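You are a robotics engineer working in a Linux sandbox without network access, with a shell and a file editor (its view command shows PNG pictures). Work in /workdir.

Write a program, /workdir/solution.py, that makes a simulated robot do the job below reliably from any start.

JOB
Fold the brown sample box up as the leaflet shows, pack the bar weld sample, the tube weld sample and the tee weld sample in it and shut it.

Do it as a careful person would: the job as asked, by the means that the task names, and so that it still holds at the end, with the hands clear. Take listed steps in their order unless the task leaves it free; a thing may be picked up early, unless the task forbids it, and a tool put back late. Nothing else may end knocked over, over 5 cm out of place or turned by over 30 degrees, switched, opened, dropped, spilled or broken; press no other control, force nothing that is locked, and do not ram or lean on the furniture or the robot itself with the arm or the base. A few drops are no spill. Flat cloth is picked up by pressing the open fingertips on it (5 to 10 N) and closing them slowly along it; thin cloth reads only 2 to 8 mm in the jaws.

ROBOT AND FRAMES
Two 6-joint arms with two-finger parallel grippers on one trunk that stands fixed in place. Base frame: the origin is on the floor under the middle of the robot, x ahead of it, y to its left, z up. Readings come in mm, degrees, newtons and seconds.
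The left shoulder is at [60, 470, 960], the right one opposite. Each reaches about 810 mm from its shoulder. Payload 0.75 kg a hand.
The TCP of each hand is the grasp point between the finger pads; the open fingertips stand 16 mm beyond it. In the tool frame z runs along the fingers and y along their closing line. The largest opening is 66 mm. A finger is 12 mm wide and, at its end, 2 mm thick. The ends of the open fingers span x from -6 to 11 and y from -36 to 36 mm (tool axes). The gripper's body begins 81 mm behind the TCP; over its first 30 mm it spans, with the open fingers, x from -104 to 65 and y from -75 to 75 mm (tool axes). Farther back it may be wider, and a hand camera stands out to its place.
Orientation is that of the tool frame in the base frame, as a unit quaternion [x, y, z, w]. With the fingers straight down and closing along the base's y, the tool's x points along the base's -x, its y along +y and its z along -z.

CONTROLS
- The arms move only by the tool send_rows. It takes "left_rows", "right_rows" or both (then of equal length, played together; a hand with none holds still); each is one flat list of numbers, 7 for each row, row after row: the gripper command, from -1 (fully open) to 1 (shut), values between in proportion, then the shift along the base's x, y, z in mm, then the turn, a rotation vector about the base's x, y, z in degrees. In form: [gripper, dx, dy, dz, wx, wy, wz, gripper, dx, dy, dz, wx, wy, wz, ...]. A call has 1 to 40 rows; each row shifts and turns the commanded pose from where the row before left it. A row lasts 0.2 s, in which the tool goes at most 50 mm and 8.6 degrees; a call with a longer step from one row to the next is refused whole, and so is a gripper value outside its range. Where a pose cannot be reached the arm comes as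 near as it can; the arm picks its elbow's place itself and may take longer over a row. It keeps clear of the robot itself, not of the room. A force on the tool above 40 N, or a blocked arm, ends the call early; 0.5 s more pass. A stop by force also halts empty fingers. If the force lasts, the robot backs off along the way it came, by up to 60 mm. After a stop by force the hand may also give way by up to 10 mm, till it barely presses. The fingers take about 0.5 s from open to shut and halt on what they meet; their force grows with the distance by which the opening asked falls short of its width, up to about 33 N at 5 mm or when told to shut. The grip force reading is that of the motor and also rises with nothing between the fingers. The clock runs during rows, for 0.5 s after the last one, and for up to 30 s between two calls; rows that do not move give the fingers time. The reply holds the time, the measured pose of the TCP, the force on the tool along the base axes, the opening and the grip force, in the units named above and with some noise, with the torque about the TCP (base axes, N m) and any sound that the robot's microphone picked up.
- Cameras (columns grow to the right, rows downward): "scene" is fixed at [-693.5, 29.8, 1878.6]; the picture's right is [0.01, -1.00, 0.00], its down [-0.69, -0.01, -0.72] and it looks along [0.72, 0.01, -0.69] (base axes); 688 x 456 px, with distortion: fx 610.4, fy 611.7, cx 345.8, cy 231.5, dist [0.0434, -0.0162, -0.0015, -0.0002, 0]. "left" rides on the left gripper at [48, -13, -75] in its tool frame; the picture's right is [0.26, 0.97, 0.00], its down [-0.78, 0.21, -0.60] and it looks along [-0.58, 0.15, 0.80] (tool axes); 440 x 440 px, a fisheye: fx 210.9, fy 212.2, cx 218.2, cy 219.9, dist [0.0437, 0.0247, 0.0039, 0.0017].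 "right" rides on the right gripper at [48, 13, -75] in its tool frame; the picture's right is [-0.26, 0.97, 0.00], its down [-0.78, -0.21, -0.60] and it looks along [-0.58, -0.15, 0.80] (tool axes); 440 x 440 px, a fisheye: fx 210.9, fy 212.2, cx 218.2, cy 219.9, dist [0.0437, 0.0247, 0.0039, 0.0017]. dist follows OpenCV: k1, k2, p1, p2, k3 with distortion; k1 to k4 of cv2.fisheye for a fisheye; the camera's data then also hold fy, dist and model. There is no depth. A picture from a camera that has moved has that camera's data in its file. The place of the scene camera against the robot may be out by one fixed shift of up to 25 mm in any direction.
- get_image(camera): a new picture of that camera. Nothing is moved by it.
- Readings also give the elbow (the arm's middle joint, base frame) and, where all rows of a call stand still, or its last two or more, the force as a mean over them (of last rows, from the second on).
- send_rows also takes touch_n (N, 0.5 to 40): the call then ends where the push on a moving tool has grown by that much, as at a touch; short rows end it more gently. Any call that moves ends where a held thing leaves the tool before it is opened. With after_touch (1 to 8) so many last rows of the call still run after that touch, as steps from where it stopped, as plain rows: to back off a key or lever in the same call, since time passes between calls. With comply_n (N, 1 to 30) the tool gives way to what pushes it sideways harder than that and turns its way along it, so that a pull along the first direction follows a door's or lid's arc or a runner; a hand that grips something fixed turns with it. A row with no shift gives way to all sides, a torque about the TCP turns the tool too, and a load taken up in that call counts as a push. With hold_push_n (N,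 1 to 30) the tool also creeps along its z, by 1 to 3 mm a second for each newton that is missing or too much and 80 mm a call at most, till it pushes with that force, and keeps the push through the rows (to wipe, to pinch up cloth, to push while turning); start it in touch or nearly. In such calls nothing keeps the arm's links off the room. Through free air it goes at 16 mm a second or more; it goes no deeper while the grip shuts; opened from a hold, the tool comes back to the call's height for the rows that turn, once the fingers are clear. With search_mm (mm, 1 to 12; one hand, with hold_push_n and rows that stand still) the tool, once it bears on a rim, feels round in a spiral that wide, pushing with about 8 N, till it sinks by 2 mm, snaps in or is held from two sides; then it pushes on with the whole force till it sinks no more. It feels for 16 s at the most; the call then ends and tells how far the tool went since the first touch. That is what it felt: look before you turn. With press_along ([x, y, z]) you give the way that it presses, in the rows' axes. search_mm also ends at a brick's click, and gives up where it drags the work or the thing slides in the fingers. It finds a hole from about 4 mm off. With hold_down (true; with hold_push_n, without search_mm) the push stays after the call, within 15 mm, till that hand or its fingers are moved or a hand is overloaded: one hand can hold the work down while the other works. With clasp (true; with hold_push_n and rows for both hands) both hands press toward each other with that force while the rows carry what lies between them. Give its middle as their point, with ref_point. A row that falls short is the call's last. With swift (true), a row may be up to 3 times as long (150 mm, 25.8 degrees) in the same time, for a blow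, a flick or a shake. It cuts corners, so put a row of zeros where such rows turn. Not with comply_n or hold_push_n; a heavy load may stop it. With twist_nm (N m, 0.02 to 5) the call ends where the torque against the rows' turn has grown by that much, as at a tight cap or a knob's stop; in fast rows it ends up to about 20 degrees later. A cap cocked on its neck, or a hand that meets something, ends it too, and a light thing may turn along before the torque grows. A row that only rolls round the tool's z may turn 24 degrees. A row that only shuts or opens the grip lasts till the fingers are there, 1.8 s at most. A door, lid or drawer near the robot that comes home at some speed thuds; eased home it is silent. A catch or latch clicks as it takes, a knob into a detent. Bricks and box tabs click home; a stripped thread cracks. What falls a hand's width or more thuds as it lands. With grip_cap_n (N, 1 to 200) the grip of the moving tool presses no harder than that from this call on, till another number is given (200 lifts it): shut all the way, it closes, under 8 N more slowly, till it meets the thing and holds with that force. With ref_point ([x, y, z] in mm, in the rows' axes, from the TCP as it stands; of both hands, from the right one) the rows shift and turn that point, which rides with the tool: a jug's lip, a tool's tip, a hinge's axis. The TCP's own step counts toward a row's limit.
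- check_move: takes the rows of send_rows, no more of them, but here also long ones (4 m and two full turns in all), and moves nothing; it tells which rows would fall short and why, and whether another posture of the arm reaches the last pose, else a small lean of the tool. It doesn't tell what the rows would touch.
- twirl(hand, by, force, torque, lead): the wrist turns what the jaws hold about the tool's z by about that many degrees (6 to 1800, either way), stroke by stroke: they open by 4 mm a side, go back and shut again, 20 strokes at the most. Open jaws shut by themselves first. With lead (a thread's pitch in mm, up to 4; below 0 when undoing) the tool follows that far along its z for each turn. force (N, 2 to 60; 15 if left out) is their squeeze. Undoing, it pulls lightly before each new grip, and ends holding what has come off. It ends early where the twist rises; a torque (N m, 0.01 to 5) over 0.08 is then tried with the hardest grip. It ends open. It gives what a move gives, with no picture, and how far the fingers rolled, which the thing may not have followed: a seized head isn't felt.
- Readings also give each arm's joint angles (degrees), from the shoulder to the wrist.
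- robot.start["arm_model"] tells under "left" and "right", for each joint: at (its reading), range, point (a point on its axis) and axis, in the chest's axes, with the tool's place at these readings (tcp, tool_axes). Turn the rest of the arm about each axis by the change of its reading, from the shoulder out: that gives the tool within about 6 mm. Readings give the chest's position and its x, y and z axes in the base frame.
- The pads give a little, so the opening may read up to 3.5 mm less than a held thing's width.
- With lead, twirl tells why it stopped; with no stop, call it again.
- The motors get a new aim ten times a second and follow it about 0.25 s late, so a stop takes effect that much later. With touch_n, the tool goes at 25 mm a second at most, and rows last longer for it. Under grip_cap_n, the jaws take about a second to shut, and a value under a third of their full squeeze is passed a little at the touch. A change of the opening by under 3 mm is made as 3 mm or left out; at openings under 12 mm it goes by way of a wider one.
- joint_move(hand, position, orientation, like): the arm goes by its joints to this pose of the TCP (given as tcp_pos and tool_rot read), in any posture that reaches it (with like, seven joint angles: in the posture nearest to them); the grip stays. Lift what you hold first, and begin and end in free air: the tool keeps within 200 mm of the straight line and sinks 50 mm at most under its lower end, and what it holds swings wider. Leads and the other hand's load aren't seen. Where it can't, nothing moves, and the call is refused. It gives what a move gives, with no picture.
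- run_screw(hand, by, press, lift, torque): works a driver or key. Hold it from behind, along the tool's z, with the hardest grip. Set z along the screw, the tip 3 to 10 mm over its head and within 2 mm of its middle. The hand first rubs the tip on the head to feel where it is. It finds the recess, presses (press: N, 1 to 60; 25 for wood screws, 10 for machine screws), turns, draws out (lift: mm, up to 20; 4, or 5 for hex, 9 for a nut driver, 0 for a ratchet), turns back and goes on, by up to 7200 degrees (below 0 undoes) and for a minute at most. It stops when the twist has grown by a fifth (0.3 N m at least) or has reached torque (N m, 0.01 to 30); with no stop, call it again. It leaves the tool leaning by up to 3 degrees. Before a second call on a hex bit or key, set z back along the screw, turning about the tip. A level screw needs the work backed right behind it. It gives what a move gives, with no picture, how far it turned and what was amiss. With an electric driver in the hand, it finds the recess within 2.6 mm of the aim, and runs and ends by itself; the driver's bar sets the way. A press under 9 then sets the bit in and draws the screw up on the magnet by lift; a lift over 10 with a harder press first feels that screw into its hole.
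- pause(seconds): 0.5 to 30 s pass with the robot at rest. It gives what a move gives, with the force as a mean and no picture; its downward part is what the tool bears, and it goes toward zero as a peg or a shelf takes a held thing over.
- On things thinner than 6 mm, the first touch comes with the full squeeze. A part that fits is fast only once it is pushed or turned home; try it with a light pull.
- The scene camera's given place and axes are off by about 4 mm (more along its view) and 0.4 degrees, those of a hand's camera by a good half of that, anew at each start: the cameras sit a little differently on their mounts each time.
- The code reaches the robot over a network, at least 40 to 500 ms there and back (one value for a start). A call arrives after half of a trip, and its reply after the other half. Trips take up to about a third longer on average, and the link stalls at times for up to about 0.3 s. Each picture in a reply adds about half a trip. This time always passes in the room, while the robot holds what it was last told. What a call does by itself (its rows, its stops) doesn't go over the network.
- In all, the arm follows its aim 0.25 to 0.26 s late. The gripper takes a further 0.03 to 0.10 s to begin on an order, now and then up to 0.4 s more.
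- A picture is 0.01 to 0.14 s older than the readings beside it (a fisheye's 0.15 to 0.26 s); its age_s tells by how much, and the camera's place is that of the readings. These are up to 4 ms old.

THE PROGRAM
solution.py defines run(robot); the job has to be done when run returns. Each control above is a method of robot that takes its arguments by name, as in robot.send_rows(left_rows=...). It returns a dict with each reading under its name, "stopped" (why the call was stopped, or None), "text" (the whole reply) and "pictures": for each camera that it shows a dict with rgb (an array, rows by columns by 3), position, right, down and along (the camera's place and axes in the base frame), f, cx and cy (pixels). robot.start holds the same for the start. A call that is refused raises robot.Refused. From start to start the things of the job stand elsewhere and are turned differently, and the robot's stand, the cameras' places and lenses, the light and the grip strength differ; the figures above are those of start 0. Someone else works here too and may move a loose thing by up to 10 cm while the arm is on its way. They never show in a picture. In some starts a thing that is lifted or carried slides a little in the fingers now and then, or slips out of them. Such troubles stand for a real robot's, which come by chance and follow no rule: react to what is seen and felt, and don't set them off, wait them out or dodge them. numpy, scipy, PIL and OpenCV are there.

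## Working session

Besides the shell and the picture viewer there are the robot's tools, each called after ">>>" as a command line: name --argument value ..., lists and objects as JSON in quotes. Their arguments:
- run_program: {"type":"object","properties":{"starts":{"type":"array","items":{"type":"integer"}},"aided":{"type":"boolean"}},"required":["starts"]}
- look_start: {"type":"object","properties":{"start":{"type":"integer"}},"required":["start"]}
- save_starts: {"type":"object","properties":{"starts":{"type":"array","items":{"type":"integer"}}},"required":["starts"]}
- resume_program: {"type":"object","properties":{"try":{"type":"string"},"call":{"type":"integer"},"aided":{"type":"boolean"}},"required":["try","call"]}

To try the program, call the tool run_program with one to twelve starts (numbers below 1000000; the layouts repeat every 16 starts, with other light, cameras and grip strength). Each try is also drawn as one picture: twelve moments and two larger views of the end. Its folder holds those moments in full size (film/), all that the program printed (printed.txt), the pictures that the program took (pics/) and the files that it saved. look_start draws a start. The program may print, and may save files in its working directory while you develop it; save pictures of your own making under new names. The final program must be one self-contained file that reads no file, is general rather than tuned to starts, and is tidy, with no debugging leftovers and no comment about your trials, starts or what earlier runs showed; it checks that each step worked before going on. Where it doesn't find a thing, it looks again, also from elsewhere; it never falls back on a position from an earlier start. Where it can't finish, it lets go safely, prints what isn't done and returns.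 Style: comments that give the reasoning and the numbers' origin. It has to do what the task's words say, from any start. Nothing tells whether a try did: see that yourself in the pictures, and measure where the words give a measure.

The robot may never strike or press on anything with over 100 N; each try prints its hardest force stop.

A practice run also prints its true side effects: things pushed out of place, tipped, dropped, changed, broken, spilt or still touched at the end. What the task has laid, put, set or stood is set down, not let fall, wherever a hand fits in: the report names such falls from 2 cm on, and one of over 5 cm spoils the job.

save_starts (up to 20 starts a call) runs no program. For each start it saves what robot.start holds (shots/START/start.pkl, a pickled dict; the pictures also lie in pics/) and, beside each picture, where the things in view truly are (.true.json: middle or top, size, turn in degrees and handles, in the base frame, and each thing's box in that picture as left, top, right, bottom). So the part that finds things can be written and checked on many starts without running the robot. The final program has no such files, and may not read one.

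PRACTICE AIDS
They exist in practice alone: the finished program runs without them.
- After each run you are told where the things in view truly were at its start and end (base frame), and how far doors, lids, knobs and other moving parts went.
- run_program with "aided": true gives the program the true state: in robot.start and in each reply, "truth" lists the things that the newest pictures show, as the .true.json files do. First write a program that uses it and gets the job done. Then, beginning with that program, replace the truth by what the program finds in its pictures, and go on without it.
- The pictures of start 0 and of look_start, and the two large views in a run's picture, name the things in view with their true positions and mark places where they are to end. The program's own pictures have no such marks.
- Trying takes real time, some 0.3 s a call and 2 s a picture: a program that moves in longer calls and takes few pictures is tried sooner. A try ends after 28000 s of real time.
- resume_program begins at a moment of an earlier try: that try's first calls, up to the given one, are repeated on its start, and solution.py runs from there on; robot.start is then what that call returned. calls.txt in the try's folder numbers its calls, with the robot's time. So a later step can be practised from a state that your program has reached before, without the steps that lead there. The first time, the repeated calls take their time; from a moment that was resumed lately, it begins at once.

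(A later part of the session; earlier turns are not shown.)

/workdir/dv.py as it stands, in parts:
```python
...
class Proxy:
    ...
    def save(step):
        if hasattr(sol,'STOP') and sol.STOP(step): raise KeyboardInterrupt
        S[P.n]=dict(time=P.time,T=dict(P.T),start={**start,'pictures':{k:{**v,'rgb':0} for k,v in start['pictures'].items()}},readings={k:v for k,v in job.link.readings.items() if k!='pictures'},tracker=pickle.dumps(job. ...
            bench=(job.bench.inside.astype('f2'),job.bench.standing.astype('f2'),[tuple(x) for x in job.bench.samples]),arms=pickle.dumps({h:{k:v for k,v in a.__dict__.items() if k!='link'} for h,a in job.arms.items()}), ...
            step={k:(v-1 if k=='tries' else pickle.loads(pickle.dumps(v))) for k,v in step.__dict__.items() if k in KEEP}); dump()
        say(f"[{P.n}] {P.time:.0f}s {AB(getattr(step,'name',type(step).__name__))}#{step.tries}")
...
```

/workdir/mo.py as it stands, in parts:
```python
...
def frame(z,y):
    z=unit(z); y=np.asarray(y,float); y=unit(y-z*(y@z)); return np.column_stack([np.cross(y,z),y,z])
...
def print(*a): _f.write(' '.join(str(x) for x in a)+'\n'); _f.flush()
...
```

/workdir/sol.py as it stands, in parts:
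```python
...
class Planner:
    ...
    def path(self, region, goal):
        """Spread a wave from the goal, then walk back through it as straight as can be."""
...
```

>>> run_program --starts '[80,81,82,83,84,85,86,87,88,90,91,94]' --aided false

```text
start 80: the program ran to its end; ended at 1330 s after 655 calls; force stops 0; side effects: none; picture: runs/073_start80/film.png
truly, at the start (base frame, mm): brown sample box middle [283.0, 299.0, 741.0], turned -118.0 degrees; bar weld sample middle [558.0, 14.0, 748.0], turned 141.0 degrees; brown sample box inside top [284.0, 298.0, 743.0], turned -118.0 degrees; tube weld sample middle [570.0, -139.0, 750.0], turned -153.0 degrees; tee weld sample middle [372.0, 20.0, 750.0], turned -37.0 degrees; brown sample box left back ear middle [430.0, 352.0, 741.0], turned to 0.0 degrees (shut 90.0, open 0.0); brown sample box back wall middle [376.0, 249.0, 741.0], turned to -0.0 degrees (shut 90.0, open 0.0); brown sample box left side middle [337.0, 401.0, 741.0], turned to 0.0 degrees (shut 90.0, open 0.0); brown sample box left lid wing middle [517.0, 294.0, 741.0], turned to 0.0 degrees (shut 90.0, open 0.0); leaflet middle [623.0, 422.0, 873.0], turned -36.0 degrees; brown sample box lid middle [465.0, 202.0, 741.0], turned to 0.0 degrees (shut 90.0, open 0.0); brown sample box right back ear middle [322.0, 148.0, 741.0], turned to 0.0 degrees (shut 90.0, open 0.0); brown sample box left front ear middle [242.0, 451.0, 741.0], turned to -0.0 degrees (shut 90.0, open 0.0); brown sample box right lid wing middle [418.0, 108.0, 741.0], turned to 0.0 degrees (shut 90.0, open 0.0); brown sample box right side middle [229.0, 197.0, 741.0], turned to 0.0 degrees (shut 90.0, open 0.0); brown sample box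 front wall middle [189.0, 349.0, 741.0], turned to -0.0 degrees (shut 90.0, open 0.0)
truly, at the end (base frame, mm): brown sample box middle [372.0, 50.0, 741.0], turned -21.0 degrees; brown sample box inside top [372.0, 51.0, 743.0], turned -21.0 degrees; leaflet middle [629.0, 428.0, 873.0], turned -36.0 degrees
truly, parts that move: brown sample box left back ear turns from 90 (shut) to 0 (open) degrees: 0 at the start, -25.8 to 147.7 on the way, 89.4 at the end; brown sample box back wall turns from 90 (shut) to 0 (open) degrees: -0 at the start, -1.9 to 87.3 on the way, 87.3 at the end; brown sample box left side turns from 90 (shut) to 0 (open) degrees: 0 at the start, 0 to 147.3 on the way, 89.5 at the end; brown sample box left lid wing turns from 90 (shut) to 0 (open) degrees: 0 at the start, 0 to 161.4 on the way, 88.9 at the end; brown sample box lid turns from 90 (shut) to 0 (open) degrees: 0 at the start, -0.9 to 92.6 on the way, 92.6 at the end; brown sample box right back ear turns from 90 (shut) to 0 (open) degrees: 0 at the start, -27.8 to 148 on the way, 89.4 at the end; brown sample box left front ear turns from 90 (shut) to 0 (open) degrees: -0 at the start, -25.5 to 147.9 on the way, 89.6 at the end; brown sample box right lid wing turns from 90 (shut) to 0 (open) degrees: 0 at the start, 0 to 161.7 on the way, 89 at the end
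To fold up the right side: the jaws did not get the right side; looking again.
To pack the three weld samples: the sample is not where it was seen; looking again.
The box is folded, packed and shut.

start 81: the program ran to its end; ended at 1250 s after 597 calls; force stops 0; side effects: none; picture: runs/073_start81/film.png
truly, at the start (base frame, mm): brown sample box middle [388.0, 59.0, 741.0], turned 1.0 degrees; bar weld sample middle [589.0, -182.0, 748.0], turned -49.0 degrees; brown sample box inside top [388.0, 60.0, 743.0], turned 1.0 degrees; tube weld sample middle [497.0, -300.0, 750.0], turned -108.0 degrees; tee weld sample middle [334.0, -276.0, 750.0], turned -48.0 degrees; brown sample box front wall middle [390.0, -47.0, 741.0], turned to -0.0 degrees (shut 90.0, open 0.0); brown sample box left side middle [272.0, 57.0, 741.0], turned to 0.0 degrees (shut 90.0, open 0.0); brown sample box left front ear middle [274.0, -51.0, 741.0], turned to -0.0 degrees (shut 90.0, open 0.0); brown sample box wall top middle [390.0, -75.0, 741.0], turned to -0.0 degrees (shut 90.0, open 0.0); brown sample box inner wall middle [390.0, -101.0, 741.0], turned to 0.0 degrees (shut 90.0, open 0.0); brown sample box back wall middle [386.0, 164.0, 741.0], turned to -0.0 degrees (shut 90.0, open 0.0); brown sample box right side middle [504.0, 60.0, 741.0], turned to 0.0 degrees (shut 90.0, open 0.0); brown sample box left back ear middle [271.0, 162.0, 741.0], turned to 0.0 degrees (shut 90.0, open 0.0); brown sample box right front ear middle [505.0, -47.0, 741.0], turned to -0.0 degrees (shut 90.0, open 0.0); brown sample box right back ear middle [502.0, 166.0, 741.0], turned to 0.0 degrees (shut 90.0, open 0.0); brown sample box lid middle [385.0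, 265.0, 741.0], turned to 0.0 degrees (shut 90.0, open 0.0)
truly, at the end (base frame, mm): brown sample box middle [336.0, 87.0, 741.0], turned -20.0 degrees
truly, parts that move: brown sample box front wall turns from 90 (shut) to 0 (open) degrees: -0 at the start, -2.2 to 90.6 on the way, 89.4 at the end; brown sample box left side turns from 90 (shut) to 0 (open) degrees: 0 at the start, 0 to 145.9 on the way, 89.5 at the end; brown sample box left front ear turns from 90 (shut) to 0 (open) degrees: -0 at the start, -21.9 to 147.8 on the way, 89.6 at the end; brown sample box wall top turns from 90 (shut) to 0 (open) degrees: -0 at the start, -0.3 to 91.1 on the way, 84 at the end; brown sample box inner wall turns from 90 (shut) to 0 (open) degrees: 0 at the start, 0 to 141.5 on the way, 95.1 at the end; brown sample box back wall turns from 90 (shut) to 0 (open) degrees: -0 at the start, -1.2 to 87.4 on the way, 87.4 at the end; brown sample box right side turns from 90 (shut) to 0 (open) degrees: 0 at the start, 0 to 145.3 on the way, 89.5 at the end; brown sample box left back ear turns from 90 (shut) to 0 (open) degrees: 0 at the start, -22.2 to 147.7 on the way, 89.4 at the end
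To fold up the right wing: the jaws did not get the right wing; looking again.
The box is folded, packed and shut.

start 82: the program ran to its end; ended at 1251 s after 574 calls; force stops 1, the hardest at 44 N; side effects: none; picture: runs/073_start82/film.png
truly, at the start (base frame, mm): brown sample box middle [468.0, 6.0, 741.0], turned -8.0 degrees; bar weld sample middle [605.0, -251.0, 748.0], turned 0.0 degrees; brown sample box inside top [468.0, 8.0, 743.0], turned -8.0 degrees; tube weld sample middle [627.0, -157.0, 750.0], turned -109.0 degrees; tee weld sample middle [462.0, -240.0, 750.0], turned -28.0 degrees; brown sample box inner wall middle [447.0, -152.0, 741.0], turned to 0.0 degrees (shut 90.0, open 0.0); brown sample box wall top middle [450.0, -126.0, 741.0], turned to -0.0 degrees (shut 90.0, open 0.0); brown sample box left side middle [353.0, 22.0, 741.0], turned to 0.0 degrees (shut 90.0, open 0.0); brown sample box left back ear middle [368.0, 126.0, 741.0], turned to 0.0 degrees (shut 90.0, open 0.0); brown sample box front wall middle [454.0, -98.0, 741.0], turned to -0.0 degrees (shut 90.0, open 0.0); brown sample box left front ear middle [339.0, -85.0, 741.0], turned to -0.0 degrees (shut 90.0, open 0.0); brown sample box back wall middle [482.0, 111.0, 741.0], turned to -0.0 degrees (shut 90.0, open 0.0); brown sample box left lid wing middle [391.0, 228.0, 741.0], turned to 0.0 degrees (shut 90.0, open 0.0); brown sample box right front ear middle [568.0, -115.0, 741.0], turned to -0.0 degrees (shut 90.0, open 0.0); brown sample box lid middle [495.0, 211.0, 741.0], turned to 0.0 degrees (shut 90.0, open 0.0); brown sample box right side middle [583.0, -9.0, 741.0], turned to 0.0 degrees (shut 90.0, open 0.0)
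truly, at the end (base frame, mm): 
truly, parts that move: brown sample box inner wall turns from 90 (shut) to 0 (open) degrees: 0 at the start, 0 to 154.2 on the way, 102 at the end; brown sample box wall top turns from 90 (shut) to 0 (open) degrees: -0 at the start, -0.5 to 84.5 on the way, 77 at the end; brown sample box left side turns from 90 (shut) to 0 (open) degrees: 0 at the start, 0 to 144.6 on the way, 89.6 at the end; brown sample box left back ear turns from 90 (shut) to 0 (open) degrees: 0 at the start, -18.9 to 148 on the way, 89.4 at the end; brown sample box front wall turns from 90 (shut) to 0 (open) degrees: -0 at the start, -1.6 to 90.6 on the way, 89.6 at the end; brown sample box left front ear turns from 90 (shut) to 0 (open) degrees: -0 at the start, -18.6 to 147.8 on the way, 89.6 at the end; brown sample box back wall turns from 90 (shut) to 0 (open) degrees: -0 at the start, -1.8 to 87.3 on the way, 87.3 at the end; brown sample box left lid wing turns from 90 (shut) to 0 (open) degrees: 0 at the start, 0 to 159 on the way, 89.8 at the end
To fold up the left wing: stopped in row 2 (left hand): the force on the tool passed its limit at 44 N (the readings are from after the stop); the commanded pose is now the measured one; looking again.
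The box is folded, packed and shut.

start 83: the program ran to its end; ended at 1210 s after 614 calls; force stops 0; side effects: none; picture: runs/073_start83/film.png
truly, at the start (base frame, mm): brown sample box middle [321.0, 294.0, 741.0], turned 45.0 degrees; bar weld sample middle [582.0, 143.0, 748.0], turned 106.0 degrees; brown sample box inside top [320.0, 296.0, 743.0], turned 45.0 degrees; tube weld sample middle [545.0, 249.0, 750.0], turned 34.0 degrees; tee weld sample middle [452.0, -155.0, 750.0], turned -48.0 degrees; brown sample box right back ear middle [329.0, 451.0, 741.0], turned to 0.0 degrees (shut 90.0, open 0.0); brown sample box right side middle [403.0, 376.0, 741.0], turned to 0.0 degrees (shut 90.0, open 0.0); brown sample box left front ear middle [315.0, 137.0, 741.0], turned to -0.0 degrees (shut 90.0, open 0.0); leaflet middle [606.0, 468.0, 873.0], turned -55.0 degrees; brown sample box right lid wing middle [248.0, 517.0, 741.0], turned to 0.0 degrees (shut 90.0, open 0.0); brown sample box back wall middle [246.0, 369.0, 741.0], turned to -0.0 degrees (shut 90.0, open 0.0); brown sample box right front ear middle [479.0, 300.0, 741.0], turned to -0.0 degrees (shut 90.0, open 0.0); brown sample box lid middle [175.0, 440.0, 741.0], turned to 0.0 degrees (shut 90.0, open 0.0); brown sample box left side middle [239.0, 213.0, 741.0], turned to 0.0 degrees (shut 90.0, open 0.0); brown sample box inner wall middle [434.0, 181.0, 741.0], turned to 0.0 degrees (shut 90.0, open 0.0); brown sample box wall top middle [415.0, 200.0, 741.0], turned to -0.0 degrees (shut 90.0, open 0.0)
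truly, at the end (base frame, mm): brown sample box middle [355.0, 114.0, 741.0], turned 0.0 degrees; leaflet middle [606.0, 468.0, 873.0], turned -55.0 degrees; brown sample box back wall middle [354.0, 197.0, 766.0], turned to 87.4 degrees (shut 90.0, open 0.0)
truly, parts that move: brown sample box right back ear turns from 90 (shut) to 0 (open) degrees: 0 at the start, -23.5 to 146.4 on the way, 89.4 at the end; brown sample box right side turns from 90 (shut) to 0 (open) degrees: 0 at the start, 0 to 146.5 on the way, 89.6 at the end; brown sample box left front ear turns from 90 (shut) to 0 (open) degrees: -0 at the start, -17 to 146.9 on the way, 89.6 at the end; brown sample box right lid wing turns from 90 (shut) to 0 (open) degrees: 0 at the start, 0 to 162.8 on the way, 89.7 at the end; brown sample box back wall turns from 90 (shut) to 0 (open) degrees: -0 at the start, -1.2 to 87.4 on the way, 87.4 at the end; brown sample box right front ear turns from 90 (shut) to 0 (open) degrees: -0 at the start, -23.2 to 148 on the way, 89.6 at the end; brown sample box lid turns from 90 (shut) to 0 (open) degrees: 0 at the start, -1.4 to 92.8 on the way, 92.8 at the end; brown sample box left side turns from 90 (shut) to 0 (open) degrees: 0 at the start, 0 to 144 on the way, 89.6 at the end
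The box is folded, packed and shut.

start 84: the program ran to its end; ended at 1201 s after 535 calls; force stops 0; side effects: none; picture: runs/073_start84/film.png
truly, at the start (base frame, mm): brown sample box middle [380.0, 249.0, 741.0], turned 71.0 degrees; bar weld sample middle [409.0, -130.0, 748.0], turned 116.0 degrees; brown sample box inside top [378.0, 250.0, 743.0], turned 71.0 degrees; tube weld sample middle [552.0, -6.0, 750.0], turned -60.0 degrees; tee weld sample middle [602.0, -158.0, 750.0], turned -4.0 degrees; brown sample box front wall middle [480.0, 215.0, 741.0], turned to -0.0 degrees (shut 90.0, open 0.0); brown sample box left side middle [343.0, 140.0, 741.0], turned to 0.0 degrees (shut 90.0, open 0.0); brown sample box wall top middle [506.0, 206.0, 741.0], turned to -0.0 degrees (shut 90.0, open 0.0); brown sample box back wall middle [280.0, 284.0, 741.0], turned to -0.0 degrees (shut 90.0, open 0.0); brown sample box left front ear middle [444.0, 105.0, 741.0], turned to -0.0 degrees (shut 90.0, open 0.0); brown sample box right side middle [417.0, 359.0, 741.0], turned to 0.0 degrees (shut 90.0, open 0.0); brown sample box inner wall middle [531.0, 198.0, 741.0], turned to 0.0 degrees (shut 90.0, open 0.0); brown sample box left back ear middle [243.0, 174.0, 741.0], turned to 0.0 degrees (shut 90.0, open 0.0); brown sample box right front ear middle [519.0, 324.0, 741.0], turned to -0.0 degrees (shut 90.0, open 0.0); brown sample box right back ear middle [318.0, 393.0, 741.0], turned to 0.0 degrees (shut 90.0, open 0.0); brown sample box lid middle [185.0, 316.0, 741.0], turned to 0.0 degrees (shut 90.0, open 0.0)
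truly, at the end (base frame, mm): brown sample box middle [344.0, 112.0, 741.0], turned -4.0 degrees; brown sample box inside top [344.0, 113.0, 743.0], turned -4.0 degrees
truly, parts that move: brown sample box front wall turns from 90 (shut) to 0 (open) degrees: -0 at the start, -1.1 to 90.6 on the way, 89.4 at the end; brown sample box left side turns from 90 (shut) to 0 (open) degrees: 0 at the start, 0 to 144.6 on the way, 89.6 at the end; brown sample box wall top turns from 90 (shut) to 0 (open) degrees: -0 at the start, -0.6 to 89.2 on the way, 83.1 at the end; brown sample box back wall turns from 90 (shut) to 0 (open) degrees: -0 at the start, -1.3 to 87.3 on the way, 87.3 at the end; brown sample box left front ear turns from 90 (shut) to 0 (open) degrees: -0 at the start, -18.7 to 148 on the way, 89.6 at the end; brown sample box right side turns from 90 (shut) to 0 (open) degrees: 0 at the start, 0 to 148.1 on the way, 89.5 at the end; brown sample box inner wall turns from 90 (shut) to 0 (open) degrees: 0 at the start, 0 to 151.4 on the way, 96 at the end; brown sample box left back ear turns from 90 (shut) to 0 (open) degrees: 0 at the start, -19 to 147.8 on the way, 89.4 at the end
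The box is folded, packed and shut.

start 85: the program ran to its end; ended at 1196 s after 573 calls; force stops 0; side effects: none; picture: runs/073_start85/film.png
truly, at the start (base frame, mm): brown sample box middle [324.0, 59.0, 741.0], turned -24.0 degrees; bar weld sample middle [313.0, -291.0, 748.0], turned -168.0 degrees; brown sample box inside top [325.0, 60.0, 743.0], turned -24.0 degrees; tube weld sample middle [298.0, -203.0, 750.0], turned 168.0 degrees; tee weld sample middle [554.0, -235.0, 750.0], turned 178.0 degrees; brown sample box right side middle [430.0, 12.0, 741.0], turned to 0.0 degrees (shut 90.0, open 0.0); brown sample box back wall middle [367.0, 155.0, 741.0], turned to -0.0 degrees (shut 90.0, open 0.0); brown sample box front wall middle [281.0, -38.0, 741.0], turned to -0.0 degrees (shut 90.0, open 0.0); brown sample box right back ear middle [472.0, 108.0, 741.0], turned to 0.0 degrees (shut 90.0, open 0.0); brown sample box left side middle [218.0, 106.0, 741.0], turned to 0.0 degrees (shut 90.0, open 0.0); brown sample box wall top middle [270.0, -63.0, 741.0], turned to -0.0 degrees (shut 90.0, open 0.0); brown sample box right front ear middle [386.0, -87.0, 741.0], turned to -0.0 degrees (shut 90.0, open 0.0); brown sample box left back ear middle [261.0, 202.0, 741.0], turned to 0.0 degrees (shut 90.0, open 0.0); brown sample box inner wall middle [259.0, -88.0, 741.0], turned to 0.0 degrees (shut 90.0, open 0.0); brown sample box left front ear middle [175.0, 7.0, 741.0], turned to -0.0 degrees (shut 90.0, open 0.0); brown sample box lid middle [408.0, 247.0, 741.0], turned to 0.0 degrees (shut 90.0, open 0.0)
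truly, at the end (base frame, mm): brown sample box inside top [371.0, 97.0, 743.0], turned -13.0 degrees
truly, parts that move: brown sample box right side turns from 90 (shut) to 0 (open) degrees: 0 at the start, 0 to 144.8 on the way, 89.6 at the end; brown sample box back wall turns from 90 (shut) to 0 (open) degrees: -0 at the start, -1.3 to 87.5 on the way, 87.5 at the end; brown sample box front wall turns from 90 (shut) to 0 (open) degrees: -0 at the start, -2.6 to 90.6 on the way, 89.4 at the end; brown sample box right back ear turns from 90 (shut) to 0 (open) degrees: 0 at the start, -19.2 to 148 on the way, 89.4 at the end; brown sample box left side turns from 90 (shut) to 0 (open) degrees: 0 at the start, 0 to 144.7 on the way, 89.6 at the end; brown sample box wall top turns from 90 (shut) to 0 (open) degrees: -0 at the start, -0.4 to 93.3 on the way, 86.6 at the end; brown sample box right front ear turns from 90 (shut) to 0 (open) degrees: -0 at the start, -18.8 to 141.6 on the way, 89.6 at the end; brown sample box left back ear turns from 90 (shut) to 0 (open) degrees: 0 at the start, -19.1 to 148.6 on the way, 89.4 at the end
The box is folded, packed and shut.

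start 86: the program ran to its end; ended at 1184 s after 546 calls; force stops 0; side effects: none; picture: runs/073_start86/film.png
truly, at the start (base frame, mm): brown sample box middle [352.0, 190.0, 741.0], turned 49.0 degrees; bar weld sample middle [613.0, -78.0, 748.0], turned -22.0 degrees; brown sample box inside top [350.0, 191.0, 743.0], turned 49.0 degrees; tube weld sample middle [525.0, -29.0, 750.0], turned 65.0 degrees; tee weld sample middle [419.0, -110.0, 750.0], turned -42.0 degrees; brown sample box left front ear middle [356.0, 33.0, 741.0], turned to -0.0 degrees (shut 90.0, open 0.0); brown sample box right side middle [428.0, 277.0, 741.0], turned to 0.0 degrees (shut 90.0, open 0.0); brown sample box right back ear middle [349.0, 346.0, 741.0], turned to 0.0 degrees (shut 90.0, open 0.0); brown sample box back wall middle [272.0, 260.0, 741.0], turned to -0.0 degrees (shut 90.0, open 0.0); brown sample box right front ear middle [509.0, 206.0, 741.0], turned to -0.0 degrees (shut 90.0, open 0.0); brown sample box left side middle [275.0, 103.0, 741.0], turned to 0.0 degrees (shut 90.0, open 0.0); brown sample box front wall middle [431.0, 121.0, 741.0], turned to -0.0 degrees (shut 90.0, open 0.0); brown sample box inner wall middle [472.0, 85.0, 741.0], turned to 0.0 degrees (shut 90.0, open 0.0); brown sample box right lid wing middle [264.0, 408.0, 741.0], turned to 0.0 degrees (shut 90.0, open 0.0); brown sample box wall top middle [452.0, 102.0, 741.0], turned to -0.0 degrees (shut 90.0, open 0.0); brown sample box lid middle [197.0, 326.0, 741.0], turned to 0.0 degrees (shut 90.0, open 0.0)
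truly, at the end (base frame, mm): brown sample box inside top [323.0, 59.0, 743.0], turned -8.0 degrees
truly, parts that move: brown sample box left front ear turns from 90 (shut) to 0 (open) degrees: -0 at the start, -27.4 to 147 on the way, 89.6 at the end; brown sample box right side turns from 90 (shut) to 0 (open) degrees: 0 at the start, 0 to 145 on the way, 89.6 at the end; brown sample box right back ear turns from 90 (shut) to 0 (open) degrees: 0 at the start, -19.7 to 147.8 on the way, 89.4 at the end; brown sample box back wall turns from 90 (shut) to 0 (open) degrees: -0 at the start, -2.2 to 87.3 on the way, 87.3 at the end; brown sample box right front ear turns from 90 (shut) to 0 (open) degrees: -0 at the start, -19.3 to 148.1 on the way, 89.6 at the end; brown sample box left side turns from 90 (shut) to 0 (open) degrees: 0 at the start, 0 to 147.9 on the way, 90 at the end; brown sample box front wall turns from 90 (shut) to 0 (open) degrees: -0 at the start, -2.6 to 90.7 on the way, 89.4 at the end; brown sample box inner wall turns from 90 (shut) to 0 (open) degrees: 0 at the start, 0 to 144.1 on the way, 91.8 at the end
The box is folded, packed and shut.

start 87: the program ran to its end; ended at 1164 s after 584 calls; force stops 0; side effects: none; picture: runs/073_start87/film.png
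truly, at the start (base frame, mm): brown sample box middle [474.0, 31.0, 741.0], turned 12.0 degrees; bar weld sample middle [509.0, -228.0, 748.0], turned 30.0 degrees; brown sample box inside top [474.0, 33.0, 743.0], turned 12.0 degrees; tube weld sample middle [392.0, -260.0, 750.0], turned 177.0 degrees; tee weld sample middle [554.0, -343.0, 750.0], turned -90.0 degrees; brown sample box left back ear middle [339.0, 110.0, 741.0], turned to 0.0 degrees (shut 90.0, open 0.0); brown sample box left side middle [361.0, 7.0, 741.0], turned to 0.0 degrees (shut 90.0, open 0.0); brown sample box back wall middle [452.0, 134.0, 741.0], turned to -0.0 degrees (shut 90.0, open 0.0); brown sample box left lid wing middle [328.0, 214.0, 741.0], turned to 0.0 degrees (shut 90.0, open 0.0); brown sample box lid middle [431.0, 233.0, 741.0], turned to 0.0 degrees (shut 90.0, open 0.0); brown sample box left front ear middle [383.0, -98.0, 741.0], turned to -0.0 degrees (shut 90.0, open 0.0); brown sample box front wall middle [496.0, -73.0, 741.0], turned to -0.0 degrees (shut 90.0, open 0.0); brown sample box right back ear middle [565.0, 158.0, 741.0], turned to 0.0 degrees (shut 90.0, open 0.0); brown sample box wall top middle [502.0, -99.0, 741.0], turned to -0.0 degrees (shut 90.0, open 0.0); brown sample box right side middle [587.0, 55.0, 741.0], turned to 0.0 degrees (shut 90.0, open 0.0); brown sample box lid flap middle [411.0, 327.0, 741.0], turned to 0.0 degrees (shut 90.0, open 0.0)
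truly, at the end (base frame, mm): brown sample box inside top [371.0, 99.0, 743.0], turned -7.0 degrees
truly, parts that move: brown sample box left back ear turns from 90 (shut) to 0 (open) degrees: 0 at the start, -21.3 to 147.8 on the way, 89.4 at the end; brown sample box left side turns from 90 (shut) to 0 (open) degrees: 0 at the start, 0 to 146.1 on the way, 89.6 at the end; brown sample box back wall turns from 90 (shut) to 0 (open) degrees: -0 at the start, -1.3 to 87.5 on the way, 87.5 at the end; brown sample box left lid wing turns from 90 (shut) to 0 (open) degrees: 0 at the start, 0 to 161 on the way, 93.5 at the end; brown sample box lid turns from 90 (shut) to 0 (open) degrees: 0 at the start, -0.6 to 93.8 on the way, 93.8 at the end; brown sample box left front ear turns from 90 (shut) to 0 (open) degrees: -0 at the start, -21 to 147.2 on the way, 89.6 at the end; brown sample box front wall turns from 90 (shut) to 0 (open) degrees: -0 at the start, -1.9 to 90.6 on the way, 89.4 at the end; brown sample box right back ear turns from 90 (shut) to 0 (open) degrees: 0 at the start, -17.5 to 147.6 on the way, 89.4 at the end
The box is folded, packed and shut.

start 88: the program ran to its end; ended at 1365 s after 603 calls; force stops 0; side effects: none; picture: runs/073_start88/film.png
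truly, at the start (base frame, mm): brown sample box middle [462.0, 73.0, 741.0], turned -11.0 degrees; bar weld sample middle [601.0, -328.0, 748.0], turned 69.0 degrees; brown sample box inside top [463.0, 75.0, 743.0], turned -11.0 degrees; tube weld sample middle [398.0, -207.0, 750.0], turned 180.0 degrees; tee weld sample middle [522.0, -233.0, 750.0], turned -79.0 degrees; brown sample box left side middle [349.0, 96.0, 741.0], turned to 0.0 degrees (shut 90.0, open 0.0); brown sample box left front ear middle [328.0, -9.0, 741.0], turned to -0.0 degrees (shut 90.0, open 0.0); brown sample box left back ear middle [370.0, 199.0, 741.0], turned to 0.0 degrees (shut 90.0, open 0.0); brown sample box front wall middle [441.0, -30.0, 741.0], turned to -0.0 degrees (shut 90.0, open 0.0); brown sample box back wall middle [483.0, 177.0, 741.0], turned to -0.0 degrees (shut 90.0, open 0.0); brown sample box wall top middle [436.0, -57.0, 741.0], turned to -0.0 degrees (shut 90.0, open 0.0); brown sample box inner wall middle [431.0, -83.0, 741.0], turned to 0.0 degrees (shut 90.0, open 0.0); brown sample box left lid wing middle [401.0, 300.0, 741.0], turned to 0.0 degrees (shut 90.0, open 0.0); brown sample box right side middle [576.0, 50.0, 741.0], turned to 0.0 degrees (shut 90.0, open 0.0); brown sample box lid middle [503.0, 276.0, 741.0], turned to 0.0 degrees (shut 90.0, open 0.0); brown sample box right front ear middle [554.0, -55.0, 741.0], turned to -0.0 degrees (shut 90.0, open 0.0)
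truly, at the end (base frame, mm): brown sample box inside top [392.0, 85.0, 743.0], turned -26.0 degrees
truly, parts that move: brown sample box left side turns from 90 (shut) to 0 (open) degrees: 0 at the start, 0 to 144.7 on the way, 89.6 at the end; brown sample box left front ear turns from 90 (shut) to 0 (open) degrees: -0 at the start, -18.4 to 147.6 on the way, 89.6 at the end; brown sample box left back ear turns from 90 (shut) to 0 (open) degrees: 0 at the start, -18.8 to 148.2 on the way, 89.4 at the end; brown sample box front wall turns from 90 (shut) to 0 (open) degrees: -0 at the start, -1.1 to 90.6 on the way, 89.5 at the end; brown sample box back wall turns from 90 (shut) to 0 (open) degrees: -0 at the start, -2.8 to 87.5 on the way, 87.5 at the end; brown sample box wall top turns from 90 (shut) to 0 (open) degrees: -0 at the start, -0.5 to 88 on the way, 81.6 at the end; brown sample box inner wall turns from 90 (shut) to 0 (open) degrees: 0 at the start, 0 to 152.7 on the way, 97.5 at the end; brown sample box left lid wing turns from 90 (shut) to 0 (open) degrees: 0 at the start, 0 to 161.6 on the way, 91.2 at the end
To pack the three weld samples: the sample is not where it was seen; looking again.
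The box is folded, packed and shut.

start 90: the program ran to its end; ended at 1305 s after 601 calls; force stops 0; side effects: none; picture: runs/073_start90/film.png
truly, at the start (base frame, mm): brown sample box middle [433.0, 253.0, 741.0], turned 26.0 degrees; bar weld sample middle [548.0, 21.0, 748.0], turned -129.0 degrees; brown sample box inside top [432.0, 254.0, 743.0], turned 26.0 degrees; tube weld sample middle [452.0, -31.0, 750.0], turned -51.0 degrees; tee weld sample middle [618.0, 71.0, 750.0], turned 143.0 degrees; brown sample box left back ear middle [283.0, 296.0, 741.0], turned to 0.0 degrees (shut 90.0, open 0.0); brown sample box back wall middle [386.0, 348.0, 741.0], turned to -0.0 degrees (shut 90.0, open 0.0); brown sample box left side middle [330.0, 201.0, 741.0], turned to -0.0 degrees (shut 90.0, open 0.0); brown sample box left lid wing middle [246.0, 394.0, 741.0], turned to 0.0 degrees (shut 90.0, open 0.0); brown sample box lid middle [342.0, 438.0, 741.0], turned to 0.0 degrees (shut 90.0, open 0.0); brown sample box right back ear middle [490.0, 398.0, 742.0], turned to 0.0 degrees (shut 90.0, open 0.0); brown sample box right side middle [537.0, 304.0, 741.0], turned to -0.0 degrees (shut 90.0, open 0.0); brown sample box right lid wing middle [435.0, 487.0, 741.0], turned to 0.0 degrees (shut 90.0, open 0.0); brown sample box left front ear middle [377.0, 105.0, 741.0], turned to -0.0 degrees (shut 90.0, open 0.0); brown sample box front wall middle [480.0, 158.0, 741.0], turned to -0.0 degrees (shut 90.0, open 0.0); brown sample box lid flap middle [299.0, 524.0, 741.0], turned to 0.0 degrees (shut 90.0, open 0.0)
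truly, at the end (base frame, mm): brown sample box middle [354.0, 125.0, 741.0], turned 5.0 degrees; brown sample box back wall middle [346.0, 208.0, 766.0], turned to 87.3 degrees (shut 90.0, open 0.0)
truly, parts that move: brown sample box left back ear turns from 90 (shut) to 0 (open) degrees: 0 at the start, -20.6 to 148.1 on the way, 89.4 at the end; brown sample box back wall turns from 90 (shut) to 0 (open) degrees: -0 at the start, -1.9 to 87.3 on the way, 87.3 at the end; brown sample box left side turns from 90 (shut) to 0 (open) degrees: -0 at the start, -0 to 145.3 on the way, 89.6 at the end; brown sample box left lid wing turns from 90 (shut) to 0 (open) degrees: 0 at the start, 0 to 160.1 on the way, 89.7 at the end; brown sample box lid turns from 90 (shut) to 0 (open) degrees: 0 at the start, -0.5 to 92.4 on the way, 92.4 at the end; brown sample box right back ear turns from 90 (shut) to 0 (open) degrees: 0 at the start, -19.6 to 148 on the way, 89.4 at the end; brown sample box right side turns from 90 (shut) to 0 (open) degrees: -0 at the start, -0 to 145 on the way, 89.6 at the end; brown sample box right lid wing turns from 90 (shut) to 0 (open) degrees: 0 at the start, 0 to 160.9 on the way, 90.1 at the end
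To pack the three weld samples: the sample is not in the jaws; looking again.
The box is folded, packed and shut.

start 91: the program ran to its end; ended at 1141 s after 573 calls; force stops 0; side effects: none; picture: runs/073_start91/film.png
truly, at the start (base frame, mm): brown sample box middle [302.0, 171.0, 741.0], turned 51.0 degrees; bar weld sample middle [596.0, -97.0, 748.0], turned 4.0 degrees; brown sample box inside top [300.0, 172.0, 743.0], turned 51.0 degrees; tube weld sample middle [395.0, -86.0, 750.0], turned -46.0 degrees; tee weld sample middle [481.0, -150.0, 750.0], turned -67.0 degrees; brown sample box left side middle [230.0, 81.0, 741.0], turned to 0.0 degrees (shut 90.0, open 0.0); brown sample box left front ear middle [314.0, 14.0, 741.0], turned to -0.0 degrees (shut 90.0, open 0.0); brown sample box front wall middle [385.0, 105.0, 741.0], turned to -0.0 degrees (shut 90.0, open 0.0); brown sample box left back ear middle [148.0, 146.0, 741.0], turned to 0.0 degrees (shut 90.0, open 0.0); brown sample box wall top middle [406.0, 88.0, 741.0], turned to -0.0 degrees (shut 90.0, open 0.0); brown sample box back wall middle [219.0, 237.0, 741.0], turned to -0.0 degrees (shut 90.0, open 0.0); brown sample box inner wall middle [427.0, 71.0, 741.0], turned to 0.0 degrees (shut 90.0, open 0.0); brown sample box right side middle [374.0, 262.0, 741.0], turned to 0.0 degrees (shut 90.0, open 0.0); brown sample box right front ear middle [458.0, 195.0, 741.0], turned to -0.0 degrees (shut 90.0, open 0.0); brown sample box right back ear middle [291.0, 327.0, 741.0], turned to 0.0 degrees (shut 90.0, open 0.0); brown sample box lid middle [140.0, 300.0, 741.0], turned to 0.0 degrees (shut 90.0, open 0.0)
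truly, at the end (base frame, mm): brown sample box middle [368.0, 91.0, 741.0], turned -19.0 degrees; brown sample box inside top [369.0, 93.0, 743.0], turned -19.0 degrees; leaflet middle [638.0, 388.0, 873.0], turned -49.0 degrees
truly, parts that move: brown sample box left side turns from 90 (shut) to 0 (open) degrees: 0 at the start, 0 to 145.3 on the way, 89.5 at the end; brown sample box left front ear turns from 90 (shut) to 0 (open) degrees: -0 at the start, -20.5 to 147.8 on the way, 89.6 at the end; brown sample box front wall turns from 90 (shut) to 0 (open) degrees: -0 at the start, -1.5 to 90.7 on the way, 89.4 at the end; brown sample box left back ear turns from 90 (shut) to 0 (open) degrees: 0 at the start, -20.8 to 147.5 on the way, 89.4 at the end; brown sample box wall top turns from 90 (shut) to 0 (open) degrees: -0 at the start, -0.4 to 91.8 on the way, 84 at the end; brown sample box back wall turns from 90 (shut) to 0 (open) degrees: -0 at the start, -2.4 to 87.4 on the way, 87.4 at the end; brown sample box inner wall turns from 90 (shut) to 0 (open) degrees: 0 at the start, 0 to 148.7 on the way, 95.1 at the end; brown sample box right side turns from 90 (shut) to 0 (open) degrees: 0 at the start, 0 to 145.3 on the way, 89.5 at the end
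The box is folded, packed and shut.

start 94: the program ran to its end; ended at 1325 s after 600 calls; force stops 0; side effects: none; picture: runs/073_start94/film.png
truly, at the start (base frame, mm): brown sample box middle [424.0, 208.0, 741.0], turned 27.0 degrees; bar weld sample middle [385.0, -89.0, 748.0], turned 5.0 degrees; brown sample box inside top [423.0, 209.0, 743.0], turned 27.0 degrees; tube weld sample middle [510.0, -32.0, 750.0], turned 75.0 degrees; tee weld sample middle [646.0, 136.0, 750.0], turned 55.0 degrees; brown sample box left front ear middle [370.0, 59.0, 741.0], turned to -0.0 degrees (shut 90.0, open 0.0); brown sample box back wall middle [375.0, 302.0, 741.0], turned to -0.0 degrees (shut 90.0, open 0.0); brown sample box right back ear middle [478.0, 354.0, 741.0], turned to 0.0 degrees (shut 90.0, open 0.0); brown sample box lid middle [329.0, 391.0, 741.0], turned to 0.0 degrees (shut 90.0, open 0.0); brown sample box right lid wing middle [421.0, 442.0, 741.0], turned to 0.0 degrees (shut 90.0, open 0.0); brown sample box right side middle [526.0, 261.0, 741.0], turned to 0.0 degrees (shut 90.0, open 0.0); leaflet middle [675.0, 364.0, 873.0], turned -50.0 degrees; brown sample box inner wall middle [497.0, 65.0, 741.0], turned to 0.0 degrees (shut 90.0, open 0.0); brown sample box wall top middle [485.0, 89.0, 741.0], turned to -0.0 degrees (shut 90.0, open 0.0); brown sample box left back ear middle [273.0, 248.0, 741.0], turned to 0.0 degrees (shut 90.0, open 0.0); brown sample box front wall middle [472.0, 114.0, 741.0], turned to -0.0 degrees (shut 90.0, open 0.0)
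truly, at the end (base frame, mm): brown sample box back wall middle [338.0, 274.0, 766.0], turned to 87.4 degrees (shut 90.0, open 0.0); brown sample box left back ear middle [276.0, 256.0, 766.0], turned to 89.4 degrees (shut 90.0, open 0.0); brown sample box lid middle [354.0, 200.0, 789.0], turned to 93.0 degrees (shut 90.0, open 0.0)
truly, parts that move: brown sample box left front ear turns from 90 (shut) to 0 (open) degrees: -0 at the start, -19.5 to 148.5 on the way, 89.6 at the end; brown sample box back wall turns from 90 (shut) to 0 (open) degrees: -0 at the start, -1.6 to 87.4 on the way, 87.4 at the end; brown sample box right back ear turns from 90 (shut) to 0 (open) degrees: 0 at the start, -16 to 147.4 on the way, 89.4 at the end; brown sample box lid turns from 90 (shut) to 0 (open) degrees: 0 at the start, -0.9 to 93 on the way, 93 at the end; brown sample box right lid wing turns from 90 (shut) to 0 (open) degrees: 0 at the start, 0 to 162 on the way, 91.1 at the end; brown sample box right side turns from 90 (shut) to 0 (open) degrees: 0 at the start, 0 to 143.6 on the way, 89.5 at the end; brown sample box inner wall turns from 90 (shut) to 0 (open) degrees: 0 at the start, 0 to 145.1 on the way, 100.4 at the end; brown sample box wall top turns from 90 (shut) to 0 (open) degrees: -0 at the start, -0.5 to 88.8 on the way, 78.6 at the end
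The box is folded, packed and shut.
```

```bash
cd /workdir; ls runs/073_start80/film; python -c "
from PIL import Image
im=Image.open('runs/073_start80/film.png'); print(im.size)
import glob
for f in sorted(glob.glob('runs/073_start80/film/*')): print(f, Image.open(f).size)
"; cat runs/073_start80/printed.txt | tail -20
```

```text
00_0s.png
01_39s.png
02_104s.png
03_148s.png
04_215s.png
05_301s.png
06_469s.png
07_652s.png
08_807s.png
09_943s.png
10_1165s.png
11_1330s.png
(1280, 1000)
runs/073_start80/film/00_0s.png (640, 400)
runs/073_start80/film/01_39s.png (640, 400)
runs/073_start80/film/02_104s.png (640, 400)
runs/073_start80/film/03_148s.png (640, 400)
runs/073_start80/film/04_215s.png (640, 400)
runs/073_start80/film/05_301s.png (640, 400)
runs/073_start80/film/06_469s.png (640, 400)
runs/073_start80/film/07_652s.png (640, 400)
runs/073_start80/film/08_807s.png (640, 400)
runs/073_start80/film/09_943s.png (640, 400)
runs/073_start80/film/10_1165s.png (640, 400)
runs/073_start80/film/11_1330s.png (640, 400)
To fold up the right side: the jaws did not get the right side; looking again.
To pack the three weld samples: the sample is not where it was seen; looking again.
The box is folded, packed and shut.
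```

View /workdir/runs/073_start80/film.png

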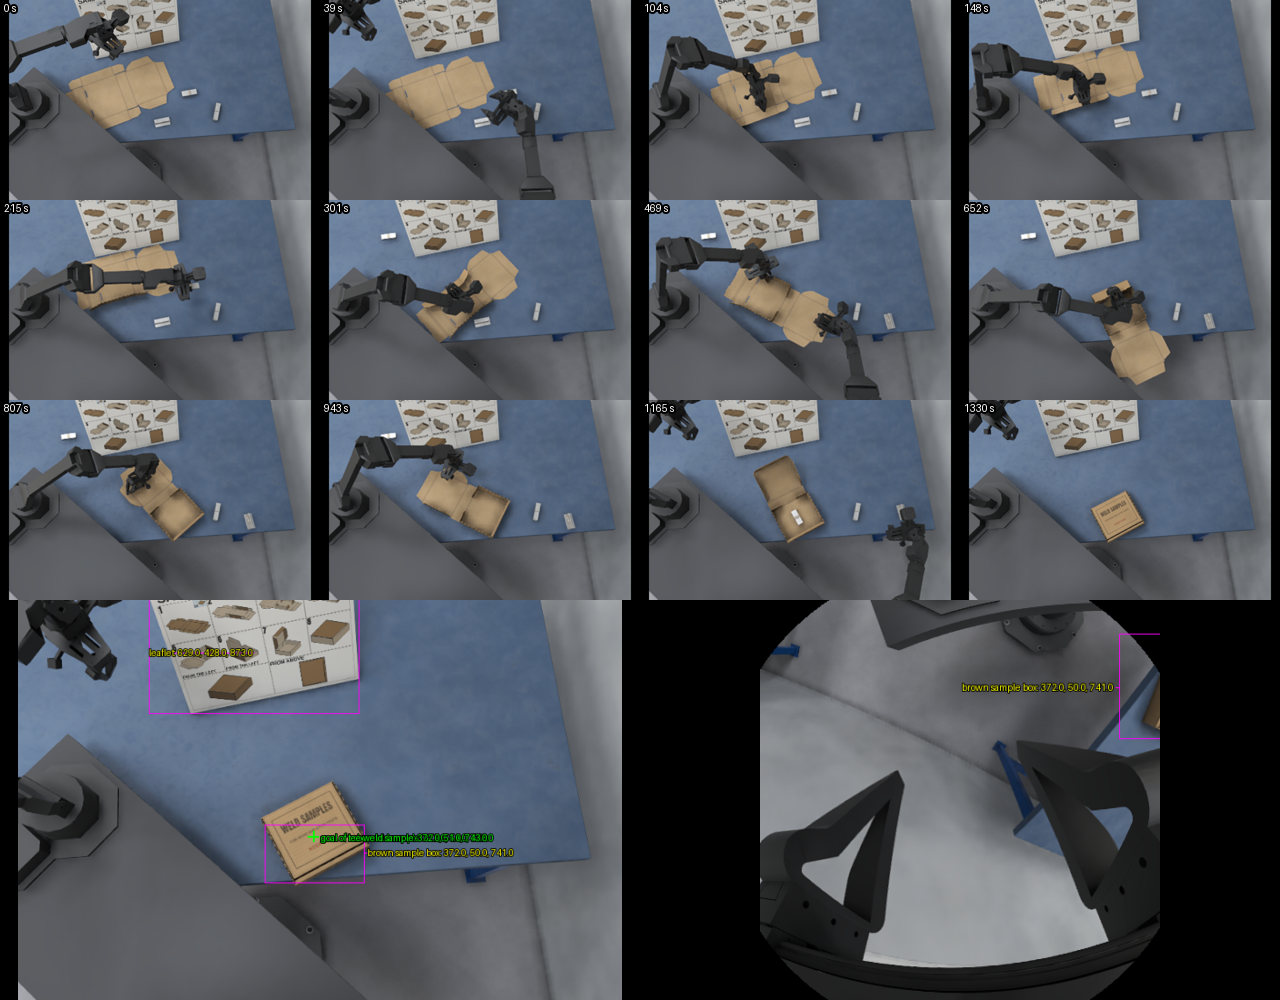

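```bash
cd /workdir; cat > ends.py <<'EOF'
"""ends.py RUN [starts]: for each start, the tray before shutting, the last own picture, the last film frame."""
import sys,glob,os,re,numpy as np
from PIL import Image,ImageDraw
runs=sorted(glob.glob(f'runs/{sys.argv[1]}_start*'),key=lambda r:int(r.split('start')[1]))
if len(sys.argv)>2: runs=[r for r in runs if r.split('start')[1] in sys.argv[2:]]
W=330; sheet=Image.new('RGB',(W*3*2,W*((len(runs)+1)//2)))
for k,r in enumerate(runs):
    pics=sorted(glob.glob(r+'/pics/*.png'),key=lambda f:int(os.path.basename(f).split('_')[0]))
    num=[int(os.path.basename(f).split('_')[0]) for f in pics]
    gaps=[i for i in range(len(num)-1) if num[i+1]-num[i]>14]
    before=pics[gaps[-1]]
    film=Image.open(sorted(glob.glob(r+'/film/*'))[-1]).convert('RGB')
    ims=[Image.open(before).crop((70,20,370,320)),Image.open(pics[-1]).crop((70,20,370,320)),film.crop((130,20,510,400))]
    for j,im in enumerate(ims):
        im=im.convert('RGB').resize((W,W),Image.LANCZOS); ImageDraw.Draw(im).text((4,4),r.split('start')[1],fill='yellow')
        sheet.paste(im,((k%2)*3*W+j*W,(k//2)*W))
sheet.save('v/a.png')
EOF
python ends.py 073 80 81 82 83 84 85; cp v/a.png v/b.png; python ends.py 073 86 87 88 90 91 94
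```

```text
(no output)
```

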